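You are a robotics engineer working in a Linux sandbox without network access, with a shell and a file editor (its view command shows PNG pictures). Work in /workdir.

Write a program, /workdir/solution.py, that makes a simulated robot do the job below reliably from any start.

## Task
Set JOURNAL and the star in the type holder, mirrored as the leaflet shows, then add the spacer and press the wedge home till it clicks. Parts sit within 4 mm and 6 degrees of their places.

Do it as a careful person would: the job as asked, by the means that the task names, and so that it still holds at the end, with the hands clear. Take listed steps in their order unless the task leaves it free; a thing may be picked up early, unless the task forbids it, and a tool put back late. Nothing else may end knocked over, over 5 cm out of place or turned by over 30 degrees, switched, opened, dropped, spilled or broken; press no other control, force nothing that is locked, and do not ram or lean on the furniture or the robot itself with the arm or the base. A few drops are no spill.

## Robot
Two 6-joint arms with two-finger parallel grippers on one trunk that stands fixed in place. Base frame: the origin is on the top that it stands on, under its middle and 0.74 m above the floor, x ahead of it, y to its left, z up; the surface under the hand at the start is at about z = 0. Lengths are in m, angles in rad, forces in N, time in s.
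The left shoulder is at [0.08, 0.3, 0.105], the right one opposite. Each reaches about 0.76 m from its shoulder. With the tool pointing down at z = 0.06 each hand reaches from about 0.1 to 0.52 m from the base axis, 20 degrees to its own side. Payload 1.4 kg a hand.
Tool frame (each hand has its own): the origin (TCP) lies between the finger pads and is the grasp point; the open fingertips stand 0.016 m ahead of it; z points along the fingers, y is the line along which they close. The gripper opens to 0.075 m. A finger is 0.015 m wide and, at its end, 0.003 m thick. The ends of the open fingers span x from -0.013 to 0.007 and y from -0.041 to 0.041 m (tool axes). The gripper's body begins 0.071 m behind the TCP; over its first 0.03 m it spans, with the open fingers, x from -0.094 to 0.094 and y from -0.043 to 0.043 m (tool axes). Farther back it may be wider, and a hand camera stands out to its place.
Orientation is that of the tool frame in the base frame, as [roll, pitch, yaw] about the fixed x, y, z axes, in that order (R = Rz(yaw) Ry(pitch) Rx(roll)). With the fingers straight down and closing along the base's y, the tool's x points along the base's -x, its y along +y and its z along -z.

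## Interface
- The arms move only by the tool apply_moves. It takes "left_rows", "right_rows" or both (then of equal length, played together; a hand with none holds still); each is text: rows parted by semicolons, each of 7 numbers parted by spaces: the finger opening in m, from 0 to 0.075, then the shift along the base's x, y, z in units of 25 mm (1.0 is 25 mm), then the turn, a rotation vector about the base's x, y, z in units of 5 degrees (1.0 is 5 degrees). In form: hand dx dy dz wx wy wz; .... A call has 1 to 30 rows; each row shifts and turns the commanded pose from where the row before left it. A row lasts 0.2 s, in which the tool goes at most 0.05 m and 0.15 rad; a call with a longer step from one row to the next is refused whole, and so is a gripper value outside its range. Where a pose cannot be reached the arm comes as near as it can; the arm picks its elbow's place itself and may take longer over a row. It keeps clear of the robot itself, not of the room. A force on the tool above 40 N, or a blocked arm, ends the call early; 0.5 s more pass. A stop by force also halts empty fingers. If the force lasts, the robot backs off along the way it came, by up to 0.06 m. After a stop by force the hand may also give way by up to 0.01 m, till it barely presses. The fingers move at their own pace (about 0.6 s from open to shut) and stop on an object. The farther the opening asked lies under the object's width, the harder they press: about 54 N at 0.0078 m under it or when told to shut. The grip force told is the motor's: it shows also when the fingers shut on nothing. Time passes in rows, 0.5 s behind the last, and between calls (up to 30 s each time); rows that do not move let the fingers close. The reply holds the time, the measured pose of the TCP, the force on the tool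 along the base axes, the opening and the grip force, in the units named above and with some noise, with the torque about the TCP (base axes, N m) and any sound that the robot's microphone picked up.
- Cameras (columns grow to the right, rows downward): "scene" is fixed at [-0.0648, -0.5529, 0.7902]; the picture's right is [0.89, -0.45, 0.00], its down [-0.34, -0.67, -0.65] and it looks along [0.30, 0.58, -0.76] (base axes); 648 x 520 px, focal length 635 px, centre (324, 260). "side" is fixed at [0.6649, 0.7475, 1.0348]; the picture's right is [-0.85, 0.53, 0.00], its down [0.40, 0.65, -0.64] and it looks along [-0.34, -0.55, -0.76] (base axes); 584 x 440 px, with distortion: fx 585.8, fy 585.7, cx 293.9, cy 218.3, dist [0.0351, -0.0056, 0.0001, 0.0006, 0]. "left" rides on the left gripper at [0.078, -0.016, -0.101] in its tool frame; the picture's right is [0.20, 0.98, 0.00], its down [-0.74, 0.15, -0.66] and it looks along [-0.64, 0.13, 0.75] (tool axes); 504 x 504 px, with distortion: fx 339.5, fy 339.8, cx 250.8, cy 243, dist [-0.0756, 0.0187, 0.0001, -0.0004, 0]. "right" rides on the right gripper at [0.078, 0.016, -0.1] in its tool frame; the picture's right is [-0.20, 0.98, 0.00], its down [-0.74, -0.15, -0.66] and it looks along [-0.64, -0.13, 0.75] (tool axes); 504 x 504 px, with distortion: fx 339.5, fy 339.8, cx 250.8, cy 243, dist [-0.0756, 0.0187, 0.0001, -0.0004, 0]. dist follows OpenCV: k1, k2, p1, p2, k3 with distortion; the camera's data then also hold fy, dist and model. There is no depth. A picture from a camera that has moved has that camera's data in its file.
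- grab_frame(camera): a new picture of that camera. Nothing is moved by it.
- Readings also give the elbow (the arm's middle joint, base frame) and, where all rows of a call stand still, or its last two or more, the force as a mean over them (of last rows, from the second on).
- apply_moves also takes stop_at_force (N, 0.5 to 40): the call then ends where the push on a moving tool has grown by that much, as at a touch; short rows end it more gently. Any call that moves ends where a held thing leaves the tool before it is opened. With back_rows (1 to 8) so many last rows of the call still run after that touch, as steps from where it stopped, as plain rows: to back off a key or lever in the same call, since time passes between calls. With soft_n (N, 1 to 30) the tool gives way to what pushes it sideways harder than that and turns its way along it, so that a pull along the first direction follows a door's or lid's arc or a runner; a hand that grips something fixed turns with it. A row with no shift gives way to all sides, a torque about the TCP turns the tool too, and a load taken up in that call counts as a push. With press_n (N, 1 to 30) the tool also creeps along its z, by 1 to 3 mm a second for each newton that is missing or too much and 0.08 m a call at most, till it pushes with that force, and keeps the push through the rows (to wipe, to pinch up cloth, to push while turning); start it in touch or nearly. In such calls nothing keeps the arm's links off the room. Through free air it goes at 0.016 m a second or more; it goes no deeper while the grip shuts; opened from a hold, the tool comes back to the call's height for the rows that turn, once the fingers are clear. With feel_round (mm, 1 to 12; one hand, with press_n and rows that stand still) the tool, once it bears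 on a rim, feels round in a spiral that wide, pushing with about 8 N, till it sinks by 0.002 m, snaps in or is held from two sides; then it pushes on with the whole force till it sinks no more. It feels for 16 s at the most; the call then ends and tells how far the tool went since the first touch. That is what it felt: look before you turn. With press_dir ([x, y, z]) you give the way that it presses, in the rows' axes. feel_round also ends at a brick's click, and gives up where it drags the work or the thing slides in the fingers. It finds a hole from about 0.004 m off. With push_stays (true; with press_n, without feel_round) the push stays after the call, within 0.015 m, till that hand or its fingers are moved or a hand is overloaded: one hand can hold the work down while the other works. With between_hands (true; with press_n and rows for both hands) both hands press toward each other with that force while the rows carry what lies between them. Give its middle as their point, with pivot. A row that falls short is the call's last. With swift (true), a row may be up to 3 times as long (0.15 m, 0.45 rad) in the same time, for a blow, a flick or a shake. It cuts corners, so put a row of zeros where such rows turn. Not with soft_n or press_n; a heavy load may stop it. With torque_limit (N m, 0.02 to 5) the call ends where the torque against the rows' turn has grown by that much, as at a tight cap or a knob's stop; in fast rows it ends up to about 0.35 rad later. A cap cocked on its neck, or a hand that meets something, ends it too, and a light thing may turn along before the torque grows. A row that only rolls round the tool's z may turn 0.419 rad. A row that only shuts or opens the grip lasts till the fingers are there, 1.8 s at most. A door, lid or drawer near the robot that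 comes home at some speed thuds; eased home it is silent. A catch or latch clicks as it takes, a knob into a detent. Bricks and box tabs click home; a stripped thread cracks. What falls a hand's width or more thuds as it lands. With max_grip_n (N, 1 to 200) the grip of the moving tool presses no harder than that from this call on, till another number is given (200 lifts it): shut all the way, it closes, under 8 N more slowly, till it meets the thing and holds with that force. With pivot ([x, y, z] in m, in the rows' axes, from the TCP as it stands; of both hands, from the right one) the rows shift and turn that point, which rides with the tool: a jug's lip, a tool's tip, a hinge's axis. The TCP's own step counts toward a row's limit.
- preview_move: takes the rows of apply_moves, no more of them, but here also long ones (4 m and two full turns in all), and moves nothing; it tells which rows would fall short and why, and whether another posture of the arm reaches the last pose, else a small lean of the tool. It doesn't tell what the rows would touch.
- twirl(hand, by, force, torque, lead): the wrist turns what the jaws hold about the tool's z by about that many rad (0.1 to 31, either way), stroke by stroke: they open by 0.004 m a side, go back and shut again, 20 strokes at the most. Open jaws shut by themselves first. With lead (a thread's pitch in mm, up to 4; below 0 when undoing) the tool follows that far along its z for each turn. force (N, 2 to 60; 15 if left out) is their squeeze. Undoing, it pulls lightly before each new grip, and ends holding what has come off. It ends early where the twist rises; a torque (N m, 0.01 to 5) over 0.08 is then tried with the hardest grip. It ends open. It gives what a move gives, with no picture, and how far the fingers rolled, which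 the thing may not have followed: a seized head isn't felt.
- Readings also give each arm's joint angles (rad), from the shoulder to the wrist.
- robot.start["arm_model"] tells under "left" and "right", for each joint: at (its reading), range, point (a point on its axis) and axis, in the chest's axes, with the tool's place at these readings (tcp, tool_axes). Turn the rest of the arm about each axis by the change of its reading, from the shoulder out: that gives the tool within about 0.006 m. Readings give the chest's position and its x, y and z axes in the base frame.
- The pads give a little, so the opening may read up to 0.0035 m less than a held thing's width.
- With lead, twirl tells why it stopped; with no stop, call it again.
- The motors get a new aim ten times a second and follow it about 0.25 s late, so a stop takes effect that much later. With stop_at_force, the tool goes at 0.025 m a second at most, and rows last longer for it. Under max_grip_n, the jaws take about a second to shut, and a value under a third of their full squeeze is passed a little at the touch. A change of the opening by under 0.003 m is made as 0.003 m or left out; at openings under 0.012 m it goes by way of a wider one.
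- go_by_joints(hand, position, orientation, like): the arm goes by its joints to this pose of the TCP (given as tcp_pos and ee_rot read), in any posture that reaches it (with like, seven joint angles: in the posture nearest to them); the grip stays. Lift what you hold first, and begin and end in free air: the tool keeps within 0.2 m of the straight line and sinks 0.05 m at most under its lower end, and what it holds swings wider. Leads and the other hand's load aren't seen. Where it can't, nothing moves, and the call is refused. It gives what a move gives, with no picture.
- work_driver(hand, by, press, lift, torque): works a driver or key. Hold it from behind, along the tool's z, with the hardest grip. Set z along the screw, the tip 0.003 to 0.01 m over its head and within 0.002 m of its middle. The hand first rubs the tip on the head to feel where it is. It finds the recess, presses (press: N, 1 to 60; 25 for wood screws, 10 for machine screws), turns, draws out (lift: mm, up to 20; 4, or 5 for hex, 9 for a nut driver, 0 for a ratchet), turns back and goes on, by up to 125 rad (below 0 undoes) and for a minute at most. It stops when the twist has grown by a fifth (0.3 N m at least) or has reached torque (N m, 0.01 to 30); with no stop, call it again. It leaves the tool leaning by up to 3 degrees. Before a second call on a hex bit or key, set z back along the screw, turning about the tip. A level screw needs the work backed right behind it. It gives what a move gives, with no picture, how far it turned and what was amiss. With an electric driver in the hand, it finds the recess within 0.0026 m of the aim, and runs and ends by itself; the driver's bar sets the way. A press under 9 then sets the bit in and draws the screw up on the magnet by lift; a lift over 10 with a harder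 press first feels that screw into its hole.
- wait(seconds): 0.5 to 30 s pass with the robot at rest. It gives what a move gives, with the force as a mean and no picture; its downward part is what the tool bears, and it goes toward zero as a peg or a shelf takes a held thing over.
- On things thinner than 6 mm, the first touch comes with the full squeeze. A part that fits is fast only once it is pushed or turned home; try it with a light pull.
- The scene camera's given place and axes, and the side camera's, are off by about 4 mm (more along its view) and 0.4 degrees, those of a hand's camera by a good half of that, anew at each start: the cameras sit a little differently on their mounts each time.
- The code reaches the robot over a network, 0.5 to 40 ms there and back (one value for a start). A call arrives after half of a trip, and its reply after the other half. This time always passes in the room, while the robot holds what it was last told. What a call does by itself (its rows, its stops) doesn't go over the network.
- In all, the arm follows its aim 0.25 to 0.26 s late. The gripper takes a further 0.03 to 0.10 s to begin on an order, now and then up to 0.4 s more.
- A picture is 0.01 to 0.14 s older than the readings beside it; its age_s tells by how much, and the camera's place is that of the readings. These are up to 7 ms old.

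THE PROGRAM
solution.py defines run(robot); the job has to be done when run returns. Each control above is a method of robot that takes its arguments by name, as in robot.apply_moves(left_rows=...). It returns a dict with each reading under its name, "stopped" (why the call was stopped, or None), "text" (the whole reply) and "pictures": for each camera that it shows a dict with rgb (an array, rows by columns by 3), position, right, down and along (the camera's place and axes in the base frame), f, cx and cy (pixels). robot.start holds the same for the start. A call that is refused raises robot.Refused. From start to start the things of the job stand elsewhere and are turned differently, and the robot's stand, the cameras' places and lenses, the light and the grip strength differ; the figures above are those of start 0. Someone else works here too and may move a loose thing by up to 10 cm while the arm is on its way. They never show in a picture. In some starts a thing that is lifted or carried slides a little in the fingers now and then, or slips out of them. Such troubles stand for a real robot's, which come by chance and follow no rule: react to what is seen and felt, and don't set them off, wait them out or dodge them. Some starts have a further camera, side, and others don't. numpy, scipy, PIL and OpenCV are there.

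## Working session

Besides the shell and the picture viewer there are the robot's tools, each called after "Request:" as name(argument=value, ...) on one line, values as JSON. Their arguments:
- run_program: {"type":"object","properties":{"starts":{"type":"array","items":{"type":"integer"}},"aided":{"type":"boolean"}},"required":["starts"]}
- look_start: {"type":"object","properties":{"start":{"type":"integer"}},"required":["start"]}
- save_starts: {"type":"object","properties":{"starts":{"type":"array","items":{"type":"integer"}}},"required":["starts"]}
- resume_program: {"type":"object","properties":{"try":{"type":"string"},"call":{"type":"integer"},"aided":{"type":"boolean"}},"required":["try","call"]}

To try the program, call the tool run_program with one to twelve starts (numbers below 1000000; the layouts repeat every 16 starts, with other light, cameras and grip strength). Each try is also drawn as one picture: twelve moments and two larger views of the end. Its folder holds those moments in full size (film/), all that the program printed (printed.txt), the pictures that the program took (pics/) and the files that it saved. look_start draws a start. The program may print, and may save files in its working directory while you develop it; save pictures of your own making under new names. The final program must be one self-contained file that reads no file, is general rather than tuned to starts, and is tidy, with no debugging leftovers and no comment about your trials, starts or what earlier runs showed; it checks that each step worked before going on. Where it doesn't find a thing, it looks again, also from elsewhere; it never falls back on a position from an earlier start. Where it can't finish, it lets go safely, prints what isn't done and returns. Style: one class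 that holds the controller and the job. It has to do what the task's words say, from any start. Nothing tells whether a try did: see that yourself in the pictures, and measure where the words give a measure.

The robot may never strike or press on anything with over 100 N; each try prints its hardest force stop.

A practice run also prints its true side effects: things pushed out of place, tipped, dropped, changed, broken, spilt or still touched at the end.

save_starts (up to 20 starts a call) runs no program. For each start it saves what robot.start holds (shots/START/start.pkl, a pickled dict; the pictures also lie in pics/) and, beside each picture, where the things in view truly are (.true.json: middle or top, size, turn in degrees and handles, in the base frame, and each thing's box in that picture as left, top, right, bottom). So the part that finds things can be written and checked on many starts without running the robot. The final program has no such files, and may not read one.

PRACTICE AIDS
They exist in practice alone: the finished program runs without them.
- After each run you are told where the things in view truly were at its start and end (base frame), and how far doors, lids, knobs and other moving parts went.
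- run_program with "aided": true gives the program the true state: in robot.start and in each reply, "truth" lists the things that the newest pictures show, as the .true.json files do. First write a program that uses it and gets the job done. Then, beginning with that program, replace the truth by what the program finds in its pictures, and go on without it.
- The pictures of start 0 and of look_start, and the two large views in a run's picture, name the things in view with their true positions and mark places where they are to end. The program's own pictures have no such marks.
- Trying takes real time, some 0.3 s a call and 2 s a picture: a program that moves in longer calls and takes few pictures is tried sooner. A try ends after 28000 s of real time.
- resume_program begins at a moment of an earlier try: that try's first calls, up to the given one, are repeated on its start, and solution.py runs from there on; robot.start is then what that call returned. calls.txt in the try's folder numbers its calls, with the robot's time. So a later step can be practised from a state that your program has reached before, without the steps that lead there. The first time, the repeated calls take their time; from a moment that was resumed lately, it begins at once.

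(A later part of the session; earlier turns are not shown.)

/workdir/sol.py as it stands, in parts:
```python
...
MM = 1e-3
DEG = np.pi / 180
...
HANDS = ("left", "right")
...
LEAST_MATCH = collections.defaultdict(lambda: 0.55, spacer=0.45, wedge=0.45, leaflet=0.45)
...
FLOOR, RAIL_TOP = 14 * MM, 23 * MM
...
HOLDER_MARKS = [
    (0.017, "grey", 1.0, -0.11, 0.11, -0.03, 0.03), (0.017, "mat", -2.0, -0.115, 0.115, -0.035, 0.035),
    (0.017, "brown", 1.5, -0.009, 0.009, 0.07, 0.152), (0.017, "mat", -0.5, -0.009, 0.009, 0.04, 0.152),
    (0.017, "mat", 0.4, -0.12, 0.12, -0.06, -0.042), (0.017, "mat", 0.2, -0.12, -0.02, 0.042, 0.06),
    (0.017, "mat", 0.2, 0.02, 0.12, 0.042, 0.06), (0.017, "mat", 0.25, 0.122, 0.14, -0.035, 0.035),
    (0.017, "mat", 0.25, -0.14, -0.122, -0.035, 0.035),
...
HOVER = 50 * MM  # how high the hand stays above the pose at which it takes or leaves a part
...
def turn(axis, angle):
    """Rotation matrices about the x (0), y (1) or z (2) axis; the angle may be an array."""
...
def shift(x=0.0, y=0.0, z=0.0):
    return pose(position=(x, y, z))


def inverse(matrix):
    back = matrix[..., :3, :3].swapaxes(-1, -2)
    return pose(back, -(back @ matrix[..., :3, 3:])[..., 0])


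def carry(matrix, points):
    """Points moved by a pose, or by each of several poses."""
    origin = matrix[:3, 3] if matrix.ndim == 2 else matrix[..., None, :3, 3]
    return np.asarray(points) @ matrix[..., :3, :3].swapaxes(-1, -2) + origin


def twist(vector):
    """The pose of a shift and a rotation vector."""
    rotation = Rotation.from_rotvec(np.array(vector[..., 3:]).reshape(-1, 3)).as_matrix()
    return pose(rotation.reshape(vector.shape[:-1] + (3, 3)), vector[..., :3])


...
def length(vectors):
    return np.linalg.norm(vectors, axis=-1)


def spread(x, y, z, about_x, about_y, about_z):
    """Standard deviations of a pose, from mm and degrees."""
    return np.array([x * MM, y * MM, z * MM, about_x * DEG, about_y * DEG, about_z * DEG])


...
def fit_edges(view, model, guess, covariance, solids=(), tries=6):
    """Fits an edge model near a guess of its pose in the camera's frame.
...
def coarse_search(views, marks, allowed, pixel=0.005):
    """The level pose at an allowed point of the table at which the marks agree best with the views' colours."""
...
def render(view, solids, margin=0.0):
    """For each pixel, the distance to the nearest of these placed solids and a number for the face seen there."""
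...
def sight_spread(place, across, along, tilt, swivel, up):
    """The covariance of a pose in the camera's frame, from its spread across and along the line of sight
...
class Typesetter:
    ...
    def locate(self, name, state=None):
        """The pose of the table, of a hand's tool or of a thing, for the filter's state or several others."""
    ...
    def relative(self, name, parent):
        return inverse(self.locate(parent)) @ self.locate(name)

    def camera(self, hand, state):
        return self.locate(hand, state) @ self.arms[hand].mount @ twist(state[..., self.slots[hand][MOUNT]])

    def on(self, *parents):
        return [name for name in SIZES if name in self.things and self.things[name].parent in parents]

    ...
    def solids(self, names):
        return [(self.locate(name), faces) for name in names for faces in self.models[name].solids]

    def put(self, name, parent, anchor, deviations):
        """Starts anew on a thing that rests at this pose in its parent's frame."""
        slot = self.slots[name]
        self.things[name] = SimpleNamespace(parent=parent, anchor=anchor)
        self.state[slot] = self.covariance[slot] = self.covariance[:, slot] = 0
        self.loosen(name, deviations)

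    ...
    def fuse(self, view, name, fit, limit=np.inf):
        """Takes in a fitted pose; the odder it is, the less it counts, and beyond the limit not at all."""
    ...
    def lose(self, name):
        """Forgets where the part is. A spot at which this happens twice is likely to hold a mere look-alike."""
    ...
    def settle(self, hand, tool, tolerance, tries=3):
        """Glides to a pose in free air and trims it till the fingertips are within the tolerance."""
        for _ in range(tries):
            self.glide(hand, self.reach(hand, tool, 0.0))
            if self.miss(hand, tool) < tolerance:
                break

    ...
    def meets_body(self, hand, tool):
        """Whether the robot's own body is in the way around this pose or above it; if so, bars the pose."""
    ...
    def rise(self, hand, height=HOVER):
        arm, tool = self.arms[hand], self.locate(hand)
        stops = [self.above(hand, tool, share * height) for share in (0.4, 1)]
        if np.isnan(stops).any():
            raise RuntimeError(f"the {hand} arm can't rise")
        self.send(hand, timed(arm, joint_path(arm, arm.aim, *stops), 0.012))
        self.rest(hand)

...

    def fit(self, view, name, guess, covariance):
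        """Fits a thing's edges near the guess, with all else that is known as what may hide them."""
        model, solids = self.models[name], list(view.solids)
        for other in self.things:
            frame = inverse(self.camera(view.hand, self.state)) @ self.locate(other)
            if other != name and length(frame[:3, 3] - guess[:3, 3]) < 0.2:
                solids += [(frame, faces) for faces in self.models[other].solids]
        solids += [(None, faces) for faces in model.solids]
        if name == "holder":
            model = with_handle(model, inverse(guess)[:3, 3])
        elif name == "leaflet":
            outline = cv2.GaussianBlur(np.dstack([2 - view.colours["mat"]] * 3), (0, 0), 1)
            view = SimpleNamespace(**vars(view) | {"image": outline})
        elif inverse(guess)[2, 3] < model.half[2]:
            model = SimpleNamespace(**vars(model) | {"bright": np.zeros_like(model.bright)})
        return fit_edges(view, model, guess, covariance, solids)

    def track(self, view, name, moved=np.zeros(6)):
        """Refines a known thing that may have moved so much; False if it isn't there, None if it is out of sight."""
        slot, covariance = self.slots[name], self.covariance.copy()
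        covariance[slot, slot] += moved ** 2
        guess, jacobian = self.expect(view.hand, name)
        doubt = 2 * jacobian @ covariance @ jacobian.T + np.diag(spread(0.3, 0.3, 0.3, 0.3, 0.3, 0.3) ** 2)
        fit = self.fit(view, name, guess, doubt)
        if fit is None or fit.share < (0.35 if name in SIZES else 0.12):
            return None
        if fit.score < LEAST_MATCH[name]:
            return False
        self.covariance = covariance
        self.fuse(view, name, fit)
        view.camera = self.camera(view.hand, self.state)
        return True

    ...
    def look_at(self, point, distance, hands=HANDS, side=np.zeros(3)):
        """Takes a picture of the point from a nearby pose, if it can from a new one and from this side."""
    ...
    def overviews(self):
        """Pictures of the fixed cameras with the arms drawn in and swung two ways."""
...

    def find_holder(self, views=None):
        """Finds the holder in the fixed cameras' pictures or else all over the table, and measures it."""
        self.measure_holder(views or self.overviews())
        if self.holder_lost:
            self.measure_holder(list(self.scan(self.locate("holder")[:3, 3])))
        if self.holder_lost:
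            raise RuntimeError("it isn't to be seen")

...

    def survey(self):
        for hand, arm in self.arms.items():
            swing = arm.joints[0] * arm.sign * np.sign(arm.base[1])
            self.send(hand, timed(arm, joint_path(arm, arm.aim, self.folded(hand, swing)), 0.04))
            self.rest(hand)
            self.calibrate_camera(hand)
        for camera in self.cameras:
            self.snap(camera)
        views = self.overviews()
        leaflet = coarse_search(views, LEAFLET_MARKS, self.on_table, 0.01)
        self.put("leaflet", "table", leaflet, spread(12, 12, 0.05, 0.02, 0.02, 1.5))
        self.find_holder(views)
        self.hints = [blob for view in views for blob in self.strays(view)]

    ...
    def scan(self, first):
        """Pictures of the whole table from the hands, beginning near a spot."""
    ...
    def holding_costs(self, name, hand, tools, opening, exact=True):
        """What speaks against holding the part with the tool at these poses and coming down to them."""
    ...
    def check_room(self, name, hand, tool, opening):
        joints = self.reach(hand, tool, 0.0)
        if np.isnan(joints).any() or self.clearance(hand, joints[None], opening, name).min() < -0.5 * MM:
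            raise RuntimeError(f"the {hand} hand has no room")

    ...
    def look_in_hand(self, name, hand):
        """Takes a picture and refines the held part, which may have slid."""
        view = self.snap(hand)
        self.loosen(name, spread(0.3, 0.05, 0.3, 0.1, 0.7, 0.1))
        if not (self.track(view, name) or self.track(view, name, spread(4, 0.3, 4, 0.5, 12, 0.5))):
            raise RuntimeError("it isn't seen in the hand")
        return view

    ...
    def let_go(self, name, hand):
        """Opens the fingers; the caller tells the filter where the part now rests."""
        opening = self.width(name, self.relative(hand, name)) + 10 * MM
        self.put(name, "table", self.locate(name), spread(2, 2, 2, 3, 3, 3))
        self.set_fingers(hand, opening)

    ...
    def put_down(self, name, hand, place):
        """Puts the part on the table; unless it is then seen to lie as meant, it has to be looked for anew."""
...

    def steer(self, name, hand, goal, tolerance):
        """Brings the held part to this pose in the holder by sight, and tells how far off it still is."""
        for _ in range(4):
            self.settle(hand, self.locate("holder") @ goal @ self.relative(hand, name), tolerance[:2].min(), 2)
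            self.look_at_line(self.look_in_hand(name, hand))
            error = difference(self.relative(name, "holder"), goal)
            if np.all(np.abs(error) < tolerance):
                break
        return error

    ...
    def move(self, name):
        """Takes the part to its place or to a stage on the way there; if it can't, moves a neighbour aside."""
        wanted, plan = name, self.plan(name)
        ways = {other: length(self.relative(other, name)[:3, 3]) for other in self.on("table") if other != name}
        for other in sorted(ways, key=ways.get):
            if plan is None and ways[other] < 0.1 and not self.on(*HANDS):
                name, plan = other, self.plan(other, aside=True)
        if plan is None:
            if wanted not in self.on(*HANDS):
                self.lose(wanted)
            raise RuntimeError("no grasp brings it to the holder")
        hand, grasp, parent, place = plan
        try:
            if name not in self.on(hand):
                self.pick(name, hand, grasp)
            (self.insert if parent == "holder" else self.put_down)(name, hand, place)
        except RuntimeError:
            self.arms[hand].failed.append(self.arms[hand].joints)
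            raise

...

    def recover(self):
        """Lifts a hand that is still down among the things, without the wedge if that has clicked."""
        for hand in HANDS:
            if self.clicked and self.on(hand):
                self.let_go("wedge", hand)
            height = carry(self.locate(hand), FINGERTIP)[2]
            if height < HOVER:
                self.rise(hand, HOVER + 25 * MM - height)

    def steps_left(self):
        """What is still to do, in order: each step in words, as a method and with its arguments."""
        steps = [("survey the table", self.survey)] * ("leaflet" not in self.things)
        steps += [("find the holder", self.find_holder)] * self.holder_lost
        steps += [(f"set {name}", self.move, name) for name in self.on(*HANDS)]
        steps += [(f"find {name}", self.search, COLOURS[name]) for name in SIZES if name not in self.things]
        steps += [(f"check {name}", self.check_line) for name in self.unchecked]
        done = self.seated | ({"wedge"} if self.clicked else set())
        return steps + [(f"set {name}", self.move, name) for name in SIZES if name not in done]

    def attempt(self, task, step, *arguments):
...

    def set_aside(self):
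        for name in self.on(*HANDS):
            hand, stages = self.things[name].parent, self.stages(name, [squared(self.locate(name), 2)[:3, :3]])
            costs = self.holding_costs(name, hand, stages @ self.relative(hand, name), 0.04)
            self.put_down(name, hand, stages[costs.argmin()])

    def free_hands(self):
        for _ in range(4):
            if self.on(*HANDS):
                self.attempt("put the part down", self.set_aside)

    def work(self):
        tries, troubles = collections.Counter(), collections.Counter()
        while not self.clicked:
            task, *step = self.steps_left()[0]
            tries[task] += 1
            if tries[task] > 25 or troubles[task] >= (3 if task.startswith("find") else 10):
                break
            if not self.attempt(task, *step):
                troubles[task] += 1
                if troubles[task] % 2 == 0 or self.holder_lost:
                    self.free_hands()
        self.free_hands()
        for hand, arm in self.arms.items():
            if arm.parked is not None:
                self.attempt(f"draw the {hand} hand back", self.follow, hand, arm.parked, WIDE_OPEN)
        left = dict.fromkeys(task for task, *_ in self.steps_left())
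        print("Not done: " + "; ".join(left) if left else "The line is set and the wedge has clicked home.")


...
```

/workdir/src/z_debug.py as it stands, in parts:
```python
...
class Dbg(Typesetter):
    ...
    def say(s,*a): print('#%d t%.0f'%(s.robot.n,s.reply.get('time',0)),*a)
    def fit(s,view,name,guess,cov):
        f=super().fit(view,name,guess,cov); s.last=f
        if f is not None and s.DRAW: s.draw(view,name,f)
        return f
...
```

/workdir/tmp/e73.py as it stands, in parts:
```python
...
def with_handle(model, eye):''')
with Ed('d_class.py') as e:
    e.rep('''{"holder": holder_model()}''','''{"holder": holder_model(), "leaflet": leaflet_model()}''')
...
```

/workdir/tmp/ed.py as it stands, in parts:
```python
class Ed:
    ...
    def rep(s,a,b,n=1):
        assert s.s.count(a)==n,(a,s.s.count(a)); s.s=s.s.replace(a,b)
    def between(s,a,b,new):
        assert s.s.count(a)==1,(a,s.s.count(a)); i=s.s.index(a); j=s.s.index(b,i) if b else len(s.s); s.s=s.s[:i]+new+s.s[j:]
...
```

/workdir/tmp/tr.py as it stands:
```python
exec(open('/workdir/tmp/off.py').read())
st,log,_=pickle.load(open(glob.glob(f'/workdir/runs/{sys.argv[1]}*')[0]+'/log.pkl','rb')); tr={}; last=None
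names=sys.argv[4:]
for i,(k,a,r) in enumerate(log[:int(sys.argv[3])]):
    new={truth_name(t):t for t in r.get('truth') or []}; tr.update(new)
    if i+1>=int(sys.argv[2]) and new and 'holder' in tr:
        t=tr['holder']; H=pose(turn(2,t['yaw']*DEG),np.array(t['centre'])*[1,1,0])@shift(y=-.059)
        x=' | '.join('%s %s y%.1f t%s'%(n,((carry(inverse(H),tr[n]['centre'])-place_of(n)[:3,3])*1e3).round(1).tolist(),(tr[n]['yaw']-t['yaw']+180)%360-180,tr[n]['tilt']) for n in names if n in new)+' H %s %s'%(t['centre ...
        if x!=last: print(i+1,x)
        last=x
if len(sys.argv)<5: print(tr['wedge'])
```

```bash
cd /workdir && python3 tmp/tr.py 030_start15 650 680 spacer | cut -c1-70; grep -E "^#6[5-8][0-9] .*(held|SET)" runs/030_start15/v.txt | cut -c1-90; python3 tmp/tr.py 031_start29 1097 1125 spacer | cut -c1-70;  grep -E "^#11[0-2][0-9] .*(held|SET)" runs/031_start29/v.txt | cut -c1-90; python3 tmp/tr.py 031_start23 568 590 spacer | cut -c1-70;  grep -E "^#5[78][0-9] .*(held|SET)" runs/031_start23/v.txt | cut -c1-90; grep -E "start15 6[5-8]|start23 5[6-9]" tmp/t85b.txt
```

```text
650 spacer [250.7, -22.9, 34.5] y21.0 t0 H [0.372, -0.107, 0.012] -93.
653 spacer [-4.8, -2.2, 50.5] y-179.0 t3 H [0.372, -0.107, 0.012] -93.
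655 spacer [-4.7, -3.2, 26.5] y-179.0 t3 H [0.372, -0.107, 0.012] -93.
656 spacer [-4.8, -1.2, 26.5] y-179.0 t3 H [0.372, -0.107, 0.012] -93.
658 spacer [-2.8, -1.1, 11.5] y-179.0 t3 H [0.372, -0.107, 0.012] -93.
659 spacer [-2.8, -1.1, 9.5] y-179.0 t4 H [0.372, -0.107, 0.012] -93.0
661 spacer [-5.0, 1.8, 9.5] y-180.0 t4 H [0.372, -0.107, 0.012] -93.0
662 spacer [-3.8, -1.2, 7.5] y-180.0 t4 H [0.372, -0.107, 0.012] -93.0
664 spacer [-2.9, -0.1, 7.5] y-180.0 t4 H [0.372, -0.107, 0.012] -93.0
665 spacer [-3.9, 0.8, 11.5] y-180.0 t3 H [0.372, -0.107, 0.012] -93.0
667 spacer [-5.9, -0.3, 2.5] y-180.0 t2 H [0.372, -0.107, 0.012] -93.0
669 spacer [1.1, 0.1, 1.5] y-180.0 t1 H [0.372, -0.107, 0.012] -93.0
670 spacer [1.1, 0.1, 0.5] y-180.0 t1 H [0.372, -0.107, 0.012] -93.0
673 spacer [1.1, 0.1, 0.5] y-179.0 t0 H [0.372, -0.107, 0.012] -93.0
#654 t492   held spacer [-5.  -1.8 51.6 -0.1 -0.  -0.2] F [0.5, 2.3, 1.0]
#657 t494   held spacer [-5.3 -0.7 28.  -0.2  0.8  0.6] F [-0.1, 0.8, -0.8]
#660 t497   held spacer [-2.6 -0.9 11.1 -0.4 -0.1  0.2] F [-1.2, -0.6, 0.0]
#663 t500   held spacer [-3.3 -1.   9.3 -0.6 -0.3 -0.1] F [0.2, 0.1, -0.4]
#666 t502   held spacer [-3.5  0.6 12.8  0.3 -1.3 -0.1] F [1.2, 1.6, -0.1]
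#668 t504   held spacer [-4.9 -1.   4.5  0.2 -0.6 -0. ] F [0.9, 0.3, -1.3]
#671 t506   held spacer [ 1.6 -0.3  2.8 -0.3 -0.8  0.2] F [-0.5, 0.2, -1.1]
#678 t512 SET spacer [ 1.2 -0.   0.   0.   0.   0. ]
1097 spacer [314.6, -31.2, 29.5] y150.0 t0 H [0.344, 0.317, 0.012] -52
1099 spacer [-3.2, 3.9, 49.5] y179.0 t0 H [0.344, 0.317, 0.012] -52.0
1101 spacer [-5.9, -2.8, 26.5] y179.0 t1 H [0.344, 0.317, 0.012] -52.0
1102 spacer [-3.4, 0.3, 26.5] y178.0 t1 H [0.344, 0.317, 0.012] -52.0
1104 spacer [-2.6, -0.3, 11.5] y178.0 t1 H [0.344, 0.317, 0.012] -52.0
1106 spacer [-2.2, 1.9, 10.5] y178.0 t1 H [0.344, 0.317, 0.012] -52.0
1108 spacer [-2.0, 0.5, 1.5] y178.0 t1 H [0.344, 0.317, 0.012] -52.0
1110 spacer [0.8, 0.8, 0.5] y178.0 t2 H [0.344, 0.317, 0.012] -52.0
1111 spacer [1.6, 0.2, 1.5] y178.0 t2 H [0.344, 0.317, 0.012] -52.0
1123 spacer [0.8, 0.8, 0.5] y-180.0 t0 H [0.344, 0.317, 0.012] -52.0
#1100 t484   held spacer [-5.   3.1 50.1  0.8  1.   0.3] F [1.1, -0.1, 0.1]
#1103 t486   held spacer [-5.2 -0.4 26.8 -0.   0.2 -0.2] F [1.1, 0.2, 0.7]
#1105 t488   held spacer [-4.6 -0.9 12.5  0.  -0.1  0.2] F [0.8, -0.9, 0.2]
#1107 t489   held spacer [-4.2  0.3 11.3  0.3 -0.2  0.3] F [-0.2, 0.1, 0.2]
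#1109 t490   held spacer [-3.8 -0.1  2.1  0.4 -0.5  0.1] F [-0.5, 0.7, 0.7]
#1112 t493   held spacer [-0.6 -0.2  2.4 -0.1  0.7  0.1] F [-0.8, 1.5, -0.1]
#1115 t495   held spacer [-0.7 -0.2  2.7  0.4  0.6  0.1] F [1.1, 0.6, -0.3]
#1118 t497   held spacer [-0.4 -0.2  2.3  0.1  0.2  0.1] F [-1.0, 1.0, 1.4]
#1121 t500   held spacer [-0.5 -0.1  2.3 -0.   0.3  0.1] F [-1.1, 3.7, 0.1]
#1125 t504 SET spacer [0.1 0.  0.  0.  0.  0. ]
568 spacer [105.9, 300.9, 32.5] y6.0 t0 H [0.352, -0.288, 0.012] -173.
570 spacer [-4.6, 0.2, 51.5] y0.0 t2 H [0.352, -0.288, 0.012] -173.0
572 spacer [-3.6, 0.0, 27.5] y0.0 t3 H [0.352, -0.288, 0.012] -173.0
574 spacer [-4.6, 0.2, 11.5] y0.0 t3 H [0.352, -0.288, 0.012] -173.0
576 spacer [-4.5, 1.2, 0.5] y1.0 t3 H [0.352, -0.288, 0.012] -173.0
578 spacer [-2.5, 0.9, 0.5] y1.0 t2 H [0.352, -0.288, 0.012] -173.0
579 spacer [0.6, 1.5, 0.5] y0.0 t2 H [0.352, -0.288, 0.012] -173.0
582 spacer [1.6, 1.4, 0.5] y0.0 t0 H [0.352, -0.288, 0.012] -173.0
#571 t400   held spacer [-4.7 -0.1 52.2 -0.1  0.8 -0.3] F [-2.9, -0.6, -1.1]
#573 t401   held spacer [-3.3 -0.2 29.2  0.1  0.2 -0.1] F [0.3, -0.2, 1.3]
#575 t403   held spacer [-3.8 -0.6 13.   0.1  0.1 -0. ] F [-0.3, -0.4, 0.1]
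#577 t404   held spacer [-3.6  0.2  1.3  0.2 -0.2  0. ] F [0.1, 0.2, 1.3]
#580 t407   held spacer [ 1.4  0.3  1.6 -0.1  0.3  0. ] F [-0.1, 0.1, 0.3]
#587 t413 SET spacer [2. 0. 0. 0. 0. 0.]
031_start23 568 spacer -0.01 0.51 [0.8 0.  3.2] 0.51 [1.1 0.4 3.3]
031_start23 571 spacer 0.01 0.67 [-0.  -0.3  1. ] 0.67 [-0.2 -0.7  1.3]
031_start23 573 spacer 0.06 0.66 [-0.4 -1.4  0.6] 0.72 [-0.8 -2.7 -1.1]
031_start23 575 spacer 0.11 0.60 [-0.2 -0.   0.3] 0.71 [-1.2 -0.1 -4.7]
031_start23 577 spacer 0.02 0.88 [-0.3  0.1 -1. ] 0.91 [-1.3 -0.3 -8.6]
031_start23 580 spacer 0.00 0.90 [-0.3 -0.1  0. ] 0.91 [-0.8 -1.   0.4]
030_start15 651 spacer 0.00 0.54 [-1.   0.1  4. ] 0.54 [-1.   0.1  4.3]
030_start15 654 spacer 0.01 0.81 [ 0.2  0.1 -0.6] 0.82 [ 0.3  0.1 -0.8]
030_start15 657 spacer 0.01 0.64 [0.2 0.8 1.2] 0.65 [0.5 1.4 1.7]
030_start15 660 spacer 0.05 0.74 [0.8 1.8 0.1] 0.79 [ 2.   2.9 -7.4]
030_start15 663 spacer 0.12 0.68 [ 0.7  1.3 -0.1] 0.79 [  3.2   2.9 -12.3]
030_start15 666 spacer -0.00 0.78 [ 0.6 -0.1 -2.4] 0.78 [ 0.6 -0.1 -2.9]
030_start15 668 spacer 0.03 0.74 [ 0.8  1.2 -1. ] 0.77 [ 2.1  2.7 -2.7]
030_start15 671 spacer 0.03 0.84 [-0.3 -0.2 -1.7] 0.86 [ 0.1  0.1 -3.6]
```

```bash
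cd /workdir && cp -r src src_c8a && cat > tmp/e90.py <<'EOF'
from ed import Ed
with Ed('d_class.py') as e:
    e.rep('''    def fit(self, view, name, guess, covariance):''','''    def fit(self, view, name, guess, covariance, tries=6):''')
    e.rep('''        return fit_edges(view, model, guess, covariance, solids)
''','''        return fit_edges(view, model, guess, covariance, solids, tries)
''')
    e.rep('''    def track(self, view, name, moved=np.zeros(6)):''','''    def track(self, view, name, moved=np.zeros(6), strictness=0.0):''')
    e.rep('''        if fit.score < LEAST_MATCH[name]:
            return False''','''        if fit.score < LEAST_MATCH[name] + strictness:
            return False''')
    e.rep('''        if not (self.track(view, name) or self.track(view, name, spread(4, 0.3, 4, 0.5, 12, 0.5))):
''','''        still, slid = np.zeros(6), spread(4, 0.3, 4, 0.5, 12, 0.5)
        if not any(self.track(view, name, *terms) for terms in ((still, 0), (slid, 0.1), (still, -0.1), (slid, 0))):
''')
    e.between('''    def find_holder(self, views=None):''','''    def survey(self):''','''    def spot_holder(self, views):
        """The likeliest pose of the holder in these pictures, the leaflet's drawings of it aside."""
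        for view in views:
            beside = render(view, self.solids(["leaflet"]), 10 * MM)[1] == 0
            view.colours |= {colour: view.colours[colour] * beside for colour in ("grey", "brown")}
        return coarse_search(views, HOLDER_MARKS, functools.partial(self.on_table, margin=0.05))

    def fit_holder(self, view):
        """Fits the holder wherever the view shows it; its many parallel edges call for many guesses."""
        guess, best = inverse(view.camera) @ self.spot_holder([view]), SimpleNamespace(score=0)
        doubt = sight_spread(guess, 3 * MM, 0.08, 3 * DEG, 2 * DEG, view.camera[2, :3])
        for step in self.random.multivariate_normal(np.zeros(6), doubt / 4, 25):
            fit = self.fit(view, "holder", guess @ twist(step), doubt, tries=24)
            if fit is not None and fit.score > best.score:
                best, guess = fit, fit.pose
        return best if best.score > 0.52 else None

    def measure_holder(self, views):
        """Looks with both hands at where these pictures show the holder, which also ties the arms together."""
        self.put("holder", "table", self.spot_holder(views), spread(8, 8, 0.05, 0.02, 0.02, 2))
        for hand in sorted(HANDS * 2, key=lambda hand: -length(self.arms[hand].base - self.locate("holder")[:3, 3])):
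            view = self.look_at(carry(self.locate("holder"), [0, 0.02, FLOOR]), 0.25, [hand])
            fit = view and self.fit_holder(view)
            if fit and self.fuse(view, "holder", fit, 100) <= 100:
                self.holder_lost = False
            elif fit and self.holder_lost:
                self.put("holder", "table", self.spot_holder([view]), spread(20, 20, 0.05, 0.02, 0.02, 4))

    def find_holder(self, views=None):
        """Finds the holder in the fixed cameras' pictures or else all over the table, and measures it."""
        self.measure_holder(views or self.overviews())
        views = self.scan(np.array([0.3, 0, 0]))
        while self.holder_lost:
            view = next(views, None)
            if view is None:
                raise RuntimeError("it isn't to be seen")
            if self.fit_holder(view):
                self.measure_holder([view])

''')
    e.rep('''            self.settle(hand, self.locate("holder") @ goal @ self.relative(hand, name), tolerance[:2].min(), 2)
''','''            tool = self.locate("holder") @ goal @ self.relative(hand, name)
            self.check_room(name, hand, tool, 30 * MM)
            self.settle(hand, tool, tolerance[:2].min(), 2)
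''')
    e.rep('''        if plan is None:
            if wanted not in self.on(*HANDS):
                self.lose(wanted)
            raise''','''        if plan is None:
            (self.set_aside if wanted in self.on(*HANDS) else self.lose)(wanted)
            raise''')
    e.between('''    def recover(self):''','''    def steps_left(self):''','''    def recover(self):
        """Lifts a hand that is still down among the things, without the wedge if that has clicked."""
        for hand, arm in self.arms.items():
            if self.clicked and self.on(hand):
                self.let_go("wedge", hand)
            balls = self.balls(hand, arm.joints, arm.opening)[1]
            height = (balls[:, 2] - balls[:, 3]).min()
            if height < HOVER - 5 * MM:
                with contextlib.suppress(RuntimeError):
                    self.rise(hand, HOVER + 25 * MM - height)

''')
    e.between('''    def set_aside(self):''','''    def work(self):''','''    def free_hands(self):
        for _ in range(4):
            for name in self.on(*HANDS):
                self.attempt(f"put {name} down", self.set_aside, name)

''')
    e.rep('''    def steer(self, name, hand, goal, tolerance):''','''    def set_aside(self, name):
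        """Puts the held part down wherever the hand can, upright if it can and else on any side."""
        hand = self.things[name].parent
        sides = [*turn(0, np.arange(4) * np.pi / 2), *turn(1, [np.pi / 2, -np.pi / 2])]
        stages = self.stages(name, sides)
        tools = stages @ self.relative(hand, name)
        for drop in (0, 4 * MM, 10 * MM):
            costs = self.holding_costs(name, hand, shift(z=drop) @ tools, 0.04) - 3 * stages[:, 2, 2]
            for best in np.argsort(costs)[:min(30, np.isfinite(costs).sum())]:
                if not self.meets_body(hand, tools[best]):
                    return self.put_down(name, hand, shift(z=drop) @ stages[best])
        raise RuntimeError("there is nowhere to put it")

    def steer(self, name, hand, goal, tolerance):''')
EOF
cd tmp && cat ed.py && python3 e90.py && cd .. && sed -i 's/def fit(s,view,name,guess,cov):/def fit(s,view,name,guess,cov,*a,**k):/; s/f=super().fit(view,name,guess,cov); s.last=f/f=super().fit(view,name,guess,cov,*a,**k); s.last=f/' src/z_debug.py && python3 build.py dbg "Dbg.V=1" && awk 'length>120' sol.py; grep -n "def measure_holder" -A14 sol.py
```

```text
class Ed:
    def __init__(s,f): s.f='/workdir/src/'+f; s.s=open(s.f).read()
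    def rep(s,a,b,n=1):
        assert s.s.count(a)==n,(a,s.s.count(a)); s.s=s.s.replace(a,b)
    def between(s,a,b,new):
        assert s.s.count(a)==1,(a,s.s.count(a)); i=s.s.index(a); j=s.s.index(b,i) if b else len(s.s); s.s=s.s[:i]+new+s.s[j:]
    def __enter__(s): return s
    def __exit__(s,t,*a):
        if t is None: open(s.f,'w').write(s.s)
1465:    def measure_holder(self, views):
1466-        """Looks with both hands at where these pictures show the holder, which also ties the arms together."""
1467-        self.put("holder", "table", self.spot_holder(views), spread(8, 8, 0.05, 0.02, 0.02, 2))
1468-        for hand in sorted(HANDS * 2, key=lambda hand: -length(self.arms[hand].base - self.locate("holder")[:3, 3])):
1469-            view = self.look_at(carry(self.locate("holder"), [0, 0.02, FLOOR]), 0.25, [hand])
1470-            fit = view and self.fit_holder(view)
1471-            if fit and self.fuse(view, "holder", fit, 100) <= 100:
1472-                self.holder_lost = False
1473-            elif fit and self.holder_lost:
1474-                self.put("holder", "table", self.spot_holder([view]), spread(20, 20, 0.05, 0.02, 0.02, 4))
1475-
1476-    def find_holder(self, views=None):
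1477-        """Finds the holder in the fixed cameras' pictures or else all over the table, and measures it."""
1478-        self.measure_holder(views or self.overviews())
1479-        views = self.scan(np.array([0.3, 0, 0]))
```

Request:
run_program(starts=[20,21,27,28,30], aided=true)

```text
start 20: the program ran to its end; ended at 1002 s after 1725 calls; force stops 0; side effects: none; picture: runs/032_start20/film.png
truly, at the start (base frame, m): type holder middle [0.233, -0.086, 0.012], turned 147.0 degrees; brass letter middle [0.355, -0.344, 0.012], turned 107.0 degrees; brass letter middle [0.513, -0.312, 0.012], turned 3.0 degrees; brass letter middle [0.157, 0.342, 0.012], turned -153.0 degrees; brass letter middle [0.21, -0.323, 0.012], turned 163.0 degrees; brass letter middle [0.216, 0.204, 0.012], turned -89.0 degrees; brass letter middle [0.423, 0.095, 0.012], turned 128.0 degrees; brass letter middle [0.279, 0.238, 0.012], turned 105.0 degrees; brass star middle [0.464, 0.196, 0.012], turned 59.0 degrees; silver spacer middle [0.373, -0.281, 0.01], turned -89.0 degrees; red wedge middle [0.368, -0.398, 0.008], turned -179.0 degrees; leaflet middle [0.569, -0.059, 0.133], turned -87.0 degrees
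truly, at the end (base frame, m): type holder middle [0.233, -0.086, 0.012], turned 147.0 degrees; brass letter middle [0.189, 0.011, 0.026], turned 147.0 degrees; brass letter middle [0.205, 0.001, 0.026], turned 147.0 degrees; brass letter middle [0.223, -0.01, 0.026], turned 147.0 degrees; brass letter middle [0.239, -0.021, 0.026], turned 147.0 degrees; brass letter middle [0.256, -0.031, 0.026], turned -33.0 degrees; brass letter middle [0.275, -0.044, 0.026], turned 147.0 degrees; brass letter middle [0.292, -0.054, 0.026], turned 147.0 degrees; brass star middle [0.31, -0.065, 0.026], turned 148.0 degrees; silver spacer middle [0.326, -0.076, 0.024], turned -32.0 degrees; red wedge middle [0.339, -0.084, 0.029], turned -32.0 degrees
Trouble (set A): the holder isn't where it was
Trouble (set A): the holder isn't where it was
Trouble (set A): the holder isn't where it was
Trouble (set L): the left arm finds no free way
Trouble (set L): the holder isn't where it was
The line is set and the wedge has clicked home.
TRUTH J [0, 2, 0] y0 t0 | O [0, 1, 0] y0 t0 | U [1, 1, 0] y0 t0 | R [1, 1, 0] y0 t0 | N [2, 0, 0] y-180 t0 | A [1, 1, 0] y0 t0 | L [2, 0, 0] y0 t0 | star [2, -1, 0] y1 t0 | spacer [2, 0, 1] y-179 t0 | wedge [1, 0, 0] y-179 t0
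calls 1725 real 997 sim 1002 MB 367

start 21: the program ran to its end; ended at 855 s after 2458 calls; force stops 0; side effects: none; picture: runs/032_start21/film.png
truly, at the start (base frame, m): type holder middle [0.408, 0.044, 0.012], turned 8.0 degrees; brass letter middle [0.197, -0.197, 0.012], turned 75.0 degrees; brass letter middle [0.262, -0.371, 0.012], turned -12.0 degrees; brass letter middle [0.175, 0.092, 0.012], turned -162.0 degrees; brass letter middle [0.274, -0.158, 0.012], turned -153.0 degrees; brass letter middle [0.244, 0.275, 0.012], turned -126.0 degrees; brass letter middle [0.192, 0.011, 0.012], turned -89.0 degrees; brass letter middle [0.274, 0.218, 0.012], turned 49.0 degrees; brass star middle [0.113, 0.153, 0.012], turned -102.0 degrees; silver spacer middle [0.383, -0.287, 0.01], turned 100.0 degrees; red wedge middle [0.252, -0.255, 0.008], turned 174.0 degrees; leaflet middle [0.688, -0.083, 0.133], turned -95.0 degrees
truly, at the end (base frame, m): type holder middle [0.408, 0.044, 0.012], turned 8.0 degrees; brass letter middle [0.504, -0.002, 0.026], turned 8.0 degrees; brass letter middle [0.485, -0.005, 0.026], turned -172.0 degrees; brass letter middle [0.464, -0.008, 0.026], turned 8.0 degrees; brass letter middle [0.445, -0.01, 0.026], turned 8.0 degrees; brass letter middle [0.425, -0.013, 0.026], turned -172.0 degrees; brass letter middle [0.403, -0.016, 0.026], turned 8.0 degrees; brass letter middle [0.383, -0.019, 0.026], turned 8.0 degrees; brass star middle [0.362, -0.022, 0.026], turned 8.0 degrees; silver spacer middle [0.343, -0.025, 0.024], turned -173.0 degrees; red wedge middle [0.328, -0.027, 0.029], turned 8.0 degrees
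Trouble (set star): it slipped out
Trouble (set star): it slipped out
Trouble (set star): it slipped out
Trouble (set wedge): it slipped out
The line is set and the wedge has clicked home.
TRUTH J [-1, 0, 0] y0 t0 | O [-1, 0, 0] y-180 t0 | U [-1, 0, 0] y0 t0 | R [0, 0, 0] y0 t0 | N [0, 0, 0] y-180 t0 | A [0, 0, 0] y0 t0 | L [0, 0, 0] y0 t0 | star [0, 0, 0] y0 t0 | spacer [0, 0, 1] y179 t0 | wedge [0, 0, 0] y0 t0
calls 2458 real 936 sim 855 MB 349

start 27: the program ran to its end; ended at 599 s after 1747 calls; force stops 0; side effects: none; picture: runs/032_start27/film.png
truly, at the start (base frame, m): type holder middle [0.37, -0.348, 0.012], turned -86.0 degrees; brass letter middle [0.448, -0.643, 0.012], turned 46.0 degrees; brass letter middle [0.062, -0.461, 0.012], turned -167.0 degrees; brass letter middle [0.347, -0.008, 0.012], turned 129.0 degrees; brass letter middle [0.091, -0.561, 0.012], turned -148.0 degrees; brass letter middle [0.372, 0.119, 0.012], turned -35.0 degrees; brass letter middle [0.425, -0.112, 0.012], turned 6.0 degrees; brass letter middle [0.15, -0.165, 0.012], turned -135.0 degrees; brass star middle [0.147, -0.106, 0.012], turned -92.0 degrees; silver spacer middle [0.234, -0.136, 0.01], turned 176.0 degrees; red wedge middle [0.254, -0.544, 0.008], turned -46.0 degrees; leaflet middle [0.641, -0.339, 0.133], turned -102.0 degrees
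truly, at the end (base frame, m): type holder middle [0.37, -0.348, 0.012], turned -86.0 degrees; brass letter middle [0.317, -0.441, 0.026], turned -86.0 degrees; brass letter middle [0.316, -0.422, 0.026], turned 94.0 degrees; brass letter middle [0.315, -0.401, 0.026], turned -86.0 degrees; brass letter middle [0.314, -0.381, 0.026], turned -86.0 degrees; brass letter middle [0.312, -0.361, 0.026], turned 94.0 degrees; brass letter middle [0.311, -0.339, 0.026], turned -86.0 degrees; brass letter middle [0.31, -0.319, 0.026], turned -86.0 degrees; brass star middle [0.308, -0.298, 0.026], turned -86.0 degrees; silver spacer middle [0.307, -0.278, 0.024], turned -86.0 degrees; red wedge middle [0.306, -0.263, 0.029], turned 94.0 degrees
Trouble (set O): it slipped out
Trouble (set O): the right arm finds no free way
Trouble (set O): the right arm finds no free way
Trouble (set O): the right arm finds no free way
Trouble (set O): the right arm finds no free way
Trouble (set O): the right arm finds no free way
The line is set and the wedge has clicked home.
TRUTH J [-1, 0, 0] y0 t0 | O [-1, 0, 0] y-180 t0 | U [0, 0, 0] y0 t0 | R [0, 1, 0] y0 t0 | N [0, 0, 0] y-180 t0 | A [0, 1, 0] y0 t0 | L [1, 1, 0] y0 t0 | star [1, 1, 0] y0 t0 | spacer [0, 1, 1] y0 t0 | wedge [0, 1, 0] y-180 t0
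calls 1747 real 677 sim 599 MB 327

start 28: the program ran to its end; ended at 703 s after 1934 calls; force stops 0; side effects: none; picture: runs/032_start28/film.png
truly, at the start (base frame, m): type holder middle [0.36, 0.073, 0.012], turned -102.0 degrees; brass letter middle [0.236, -0.448, 0.012], turned -159.0 degrees; brass letter middle [0.389, -0.325, 0.012], turned 145.0 degrees; brass letter middle [0.318, 0.272, 0.012], turned 146.0 degrees; brass letter middle [0.071, -0.145, 0.012], turned 161.0 degrees; brass letter middle [0.153, 0.339, 0.012], turned 109.0 degrees; brass letter middle [0.382, 0.25, 0.012], turned 11.0 degrees; brass letter middle [0.444, 0.278, 0.012], turned 143.0 degrees; brass star middle [0.068, 0.15, 0.012], turned 6.0 degrees; silver spacer middle [0.196, -0.03, 0.01], turned -104.0 degrees; red wedge middle [0.268, -0.263, 0.008], turned -10.0 degrees; leaflet middle [0.663, 0.076, 0.133], turned -101.0 degrees
truly, at the end (base frame, m): type holder middle [0.36, 0.073, 0.012], turned -102.0 degrees; brass letter middle [0.285, -0.003, 0.026], turned -102.0 degrees; brass letter middle [0.288, 0.016, 0.026], turned -102.0 degrees; brass letter middle [0.292, 0.036, 0.026], turned -102.0 degrees; brass letter middle [0.297, 0.055, 0.026], turned -102.0 degrees; brass letter middle [0.301, 0.075, 0.026], turned 78.0 degrees; brass letter middle [0.305, 0.097, 0.026], turned -102.0 degrees; brass letter middle [0.309, 0.117, 0.026], turned -102.0 degrees; brass star middle [0.313, 0.137, 0.026], turned -102.0 degrees; silver spacer middle [0.317, 0.156, 0.024], turned 78.0 degrees; red wedge middle [0.321, 0.171, 0.029], turned 78.0 degrees
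Trouble (set spacer): it isn't seen in the hand
The line is set and the wedge has clicked home.
TRUTH J [0, 1, 0] y0 t0 | O [0, 0, 0] y0 t0 | U [1, 0, 0] y0 t0 | R [1, 1, 0] y0 t0 | N [1, 1, 0] y-180 t0 | A [1, 0, 0] y0 t0 | L [1, 0, 0] y0 t0 | star [2, 0, 0] y0 t0 | spacer [2, 0, 1] y-180 t0 | wedge [1, 0, 0] y-180 t0
calls 1934 real 793 sim 703 MB 392

start 30: the program ran to its end; ended at 774 s after 3592 calls; force stops 0; side effects: none; picture: runs/032_start30/film.png
truly, at the start (base frame, m): type holder middle [0.399, -0.214, 0.012], turned -124.0 degrees; brass letter middle [0.661, -0.299, 0.012], turned 50.0 degrees; brass letter middle [0.278, -0.419, 0.012], turned 161.0 degrees; brass letter middle [0.182, -0.045, 0.012], turned -132.0 degrees; brass letter middle [0.507, -0.361, 0.012], turned 4.0 degrees; brass letter middle [0.13, -0.077, 0.012], turned -30.0 degrees; brass letter middle [0.263, -0.111, 0.012], turned 120.0 degrees; brass letter middle [0.153, -0.319, 0.012], turned 94.0 degrees; brass star middle [0.254, 0.125, 0.012], turned -150.0 degrees; silver spacer middle [0.543, -0.626, 0.01], turned -163.0 degrees; red wedge middle [0.366, -0.585, 0.008], turned 114.0 degrees; leaflet middle [0.575, 0.074, 0.133], turned -32.0 degrees
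truly, at the end (base frame, m): type holder middle [0.399, -0.214, 0.012], turned -124.0 degrees; brass letter middle [0.3, -0.255, 0.026], turned -124.0 degrees; brass letter middle [0.311, -0.24, 0.026], turned -124.0 degrees; brass letter middle [0.323, -0.222, 0.026], turned -124.0 degrees; brass letter middle [0.334, -0.206, 0.026], turned -124.0 degrees; brass letter middle [0.345, -0.19, 0.026], turned 56.0 degrees; brass letter middle [0.358, -0.171, 0.026], turned -124.0 degrees; brass letter middle [0.369, -0.154, 0.026], turned -124.0 degrees; brass star middle [0.38, -0.137, 0.026], turned -124.0 degrees; silver spacer middle [0.391, -0.121, 0.024], turned -124.0 degrees; red wedge middle [0.4, -0.108, 0.029], turned 56.0 degrees
Trouble (set R): it isn't where it was
Trouble (set R): it slipped out
The line is set and the wedge has clicked home.
TRUTH J [0, 0, 0] y0 t0 | O [0, 1, 0] y0 t0 | U [0, 0, 0] y0 t0 | R [0, 1, 0] y0 t0 | N [1, 1, 0] y-180 t0 | A [1, 1, 0] y0 t0 | L [1, 1, 0] y0 t0 | star [2, 0, 0] y0 t0 | spacer [2, 0, 1] y0 t0 | wedge [1, 1, 0] y-180 t0
calls 3592 real 910 sim 774 MB 374
```

```bash
cd /workdir; grep -B6 -A8 "holder isn't" runs/032_start20/v.txt | cut -c1-170 | head -90; grep -B4 -A2 "no free way" runs/032_start20/v.txt | cut -c1-250
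```

```text
#944 t359   held A [-2.3  0.3 51.7  0.4  0.1 -0.1] F [0.3, -0.6, -0.3]
#946 t361   held A [-4.2 -0.1 31.7  0.   0.6  0.1] F [-1.9, 3.1, -2.6]
#948 t362   held A [-4.  -0.4 27.3 -0.2  0.4 -0. ] F [-0.8, -0.1, -1.6]
#950 t363   held A [-3.4 -0.  10.7  0.  -0.2 -0.2] F [0.5, -0.2, -1.0]
#952 t365   track holder False (0.54, 0.63)
#952 t365   track holder False (0.55, 0.63)
Trouble (set A): the holder isn't where it was
#952 t365 -- end set A from 918
#968 t380 -- end put A down from 952
#983 t399   fuse l holder sc 0.65 odd 7 [ 0.5 -8.6 -7.8 -0.5  1.6 -2.7] range -1.7%
#986 t405   fuse l holder sc 0.71 odd 4 [-0.6 -1.5 -1.5  0.7  0.3 -0.3] range -0.4%
#992 t419   fuse r holder sc 0.81 odd 12 [ 1.  -1.1  3.5 -0.5  0.  -0.5] range 1.3%
#995 t423   fuse r holder sc 0.86 odd 3 [ 0.1  0.6  1.3 -0.5  0.4 -0.2] range 0.4%
#995 t423 -- end find the holder from 968
#1005 t423 plan A left holder lean 8 -> 7  tip [0.3 0.  2.5] camside 1.0  3.5s 10
#1022 t451   held A [-8.2 -3.2 51.6  0.4  0.2  0.1] F [0.1, 1.2, -1.8]
#1024 t453   held A [-3.6  1.1 25.9 -0.1 -0.5  0.1] F [0.9, 0.5, -2.0]
#1027 t455   held A [-1.9  0.1  9.1 -0.1 -0.6  0.1] F [0.3, -0.8, -1.2]
#1030 t458   held A [-5.1  0.1 13.5 -0.1 -0.3 -0.3] F [-0.3, 0.3, -0.5]
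#1032 t459   track holder False (0.54, 0.6)
#1032 t459   track holder False (0.55, 0.6)
Trouble (set A): the holder isn't where it was
#1032 t459 -- end set A from 995
#1047 t473 -- end put A down from 1032
#1063 t496   fuse l holder sc 0.70 odd 10 [-10.5  -3.1  -4.   -0.8   3.4  -1. ] range -0.9%
#1066 t501   fuse l holder sc 0.61 odd 18 [-0.5  0.9 -0.4  1.  -0.7 -0.4] range -0.3%
#1071 t512   fuse r holder sc 0.78 odd 11 [-1.3  2.1 -0.7  0.6  0.3  0.1] range -0.6%
#1074 t518   fuse r holder sc 0.75 odd 6 [-1.1 -1.1  1.8 -0.2  0.4  0.3] range 0.7%
#1074 t518 -- end find the holder from 1047
#1084 t518 plan A left holder lean -0 -> -0  tip [0. 0. 1.] camside 1.0  3.9s 10
#1100 t544   held A [-6.2  0.6 52.3  0.6  0.5  0.1] F [1.7, -2.0, -0.5]
#1102 t546   held A [-3.5 -0.2 26.8  0.  -0.3  0.2] F [1.3, -1.0, -0.7]
#1105 t548   track holder False (0.55, 0.6)
#1105 t548   track holder False (0.55, 0.6)
Trouble (set A): the holder isn't where it was
#1105 t548 -- end set A from 1074
#1121 t563 -- end put A down from 1105
#1136 t583   fuse l holder sc 0.64 odd 19 [  6.1  -1.6 -13.    0.5   3.   -1.3] range -3.0%
#1139 t588   fuse l holder sc 0.69 odd 4 [-2.1 -1.5 -0.1  0.  -0.7 -0.7] range 0.1%
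#1144 t601   fuse r holder sc 0.82 odd 5 [ 2.2 -2.9 -1.5  0.8  0.  -0.3] range -0.1%
#1147 t605   fuse r holder sc 0.83 odd 7 [ 1.3  0.6 -1.1  0.4 -0.3  0.3] range -0.5%
#1147 t605 -- end find the holder from 1121
#1157 t605 plan A right holder lean 15 -> 15  tip [-0.6  0.   2.4] camside -1.0  3.9s 10
--
#1250 t682 -- end set L from 1215
#1266 t682 plan L left holder lean 7 -> 7  tip [-6.3  0.   5.9] camside 1.0  3.9s 16
#1283 t698   held L [-7.3  1.7 51.1 -0.   0.2  0.1] F [-0.3, 0.6, -0.9]
#1286 t701   held L [-3.9 -0.3 28.7  0.2 -0.1 -0.2] F [0.3, -0.1, -0.8]
#1289 t703   track holder False (0.54, 0.53)
#1289 t703   track holder False (0.54, 0.53)
Trouble (set L): the holder isn't where it was
#1289 t703 -- end set L from 1250
#1305 t718 -- end put L down from 1289
#1321 t741   fuse l holder sc 0.65 odd 7 [-11.5  -2.3  -3.9  -0.8   3.4  -0.5] range -0.9%
#1324 t746   fuse l holder sc 0.66 odd 3 [ 0.4  0.4 -0.3  0.5 -0.4 -0.1] range -0.1%
#1329 t756   fuse r holder sc 0.82 odd 1 [ 0.4  0.2  0.4 -0.4 -0.1  0.2] range 0.1%
#1332 t764   fuse r holder sc 0.78 odd 2 [-0.9  0.8  0.8  0.2 -0.3 -0.2] range 0.2%
#1332 t764 -- end find the holder from 1305
#1342 t764 plan L right holder lean 7 -> 8  tip [-4.1  0.   0.5] camside -1.0  3.6s 10
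#1189 t640 SET A [0.8 0.  0.  0.  0.  0. ]
#1189 t640 -- end set A from 1147
#1199 t640 plan L left holder lean -0 -> -0  tip [-4.  0.  1.] camside 1.0  3.8s 10
   #1215 left hand would fall short: row 26 (row 26: joint 4 at its end (1 is at the shoulder); short by 0.006 m and 0.017 rad; another posture of the arm reaches the last pose)
Trouble (set L): the left arm finds no free way
#1215 t663 -- end set L from 1189
#1240 t663 plan L left table lean -0 -> -0  tip [-4.6  0.   0.9] camside 0.5 [ 0.12 -0.07] 10.4s 25
```

```bash
cd /workdir && grep -B4 -A3 "no free way" runs/032_start27/v.txt | cut -c1-290; grep -B8 -A8 "seen in the hand" runs/032_start28/v.txt | cut -c1-170
```

```text
#250 t178  identify [0.073, -0.459] O vs truth [12.  4. -0.] 0 tilt 0/0
#250 t178 -- end find O from 247
#262 t178 plan O right holder lean 0 -> -0  tip [-4.   0.   3.5] camside -1.0  3.0s 12
   #263 right hand would fall short: row 27 (row 27: the arm would meet the robot's body; short by 0.041 m and 0.0 rad; no clear posture reaches the last pose from here)
Trouble (set O): the right arm finds no free way
#263 t178 -- end set O from 250
#273 t178 plan O right holder lean 8 -> 7  tip [-4.3  0.   2. ] camside -1.0  2.6s 10
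   #274 right hand would fall short: row 27 (row 27: the arm would meet the robot's body; short by 0.044 m and 0.0 rad; no clear posture reaches the last pose from here)
Trouble (set O): the right arm finds no free way
#274 t178 -- end set O from 263
#287 t178 plan O right holder lean 15 -> 15  tip [-4.8  0.   2.3] camside -1.0  2.8s 13
   #288 right hand would fall short: row 27, 28, 29, 30 (row 27: the arm would meet the robot's body; short by 0.043 m and 0.0 rad; no clear posture reaches the last pose from here)
Trouble (set O): the right arm finds no free way
#288 t178 -- end set O from 274
#300 t178 plan O right holder lean 23 -> 22  tip [-1.3  0.   3.2] camside -0.9  2.6s 12
   #301 right hand would fall short: row 27, 28, 29, 30 (row 27: the arm would meet the robot's body; short by 0.041 m and 0.0 rad; no clear posture reaches the last pose from here)
Trouble (set O): the right arm finds no free way
#301 t178 -- end set O from 288
#315 t178 plan O right holder lean 30 -> 30  tip [2.2 0.  4.2] camside -0.9  2.9s 14
   #316 right hand would fall short: row 27, 28, 29, 30 (row 27: the arm would meet the robot's body; short by 0.041 m and 0.0 rad; no clear posture reaches the last pose from here)
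Trouble (set O): the right arm finds no free way
#316 t178 -- end set O from 301
#1114 t178 plan O right table lean -15 -> -15  tip [ 0.  -0.3 -1. ] camside 0.1 [ 0.18 -0.61] 96.4s 798
#1132 t242 -- end set O from 316
#1201 t511   held spacer [-3.3 -0.1 12.3 -0.1 -0.4 -0.2] F [-0.3, 0.4, -0.8]
#1203 t512   held spacer [-3.2  0.2  2.1 -0.4 -0.2 -0.2] F [0.8, 0.5, 0.4]
#1206 t515   held spacer [ 0.4 -0.4  1.4  0.1  0.5 -0. ] F [-0.6, 1.5, 2.1]
#1209 t517   held spacer [ 0.4 -0.2  1.5 -0.1  0.5 -0. ] F [-0.2, 1.6, -0.3]
#1211 t518   track spacer None None
#1211 t518   track spacer None None
#1211 t518   track spacer None None
#1211 t518   track spacer None None
Trouble (set spacer): it isn't seen in the hand
#1211 t518 -- end set spacer from 1170
#1237 t520 plan spacer left table lean -2 -> -2  tip [-1.3  0.1  0.8] camside -1.0 [ 0.15 -0.01] 16.9s 25
#1246 t541 -- end set spacer from 1211
#1256 t541 plan spacer left holder lean 7 -> 7  tip [ 3.6  0.  -3. ] camside 1.0  4.6s 10
#1271 t560   held spacer [-1.8 -3.1 50.9 -0.1 -0.1 -0.3] F [0.4, -0.1, -0.6]
#1273 t562   in hand spacer [-0.4 -0.1 -0.2  0.  -2.3 -0.1] w 0.0241 55.0
#1273 t562   held spacer [-4.7 -1.3 29.6 -0.1  0.4  0.1] F [-0.5, -0.4, 1.0]
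#1275 t563   held spacer [-4.2  0.1 12.   0.3 -0.7  0.2] F [0.0, 0.0, 0.3]
```

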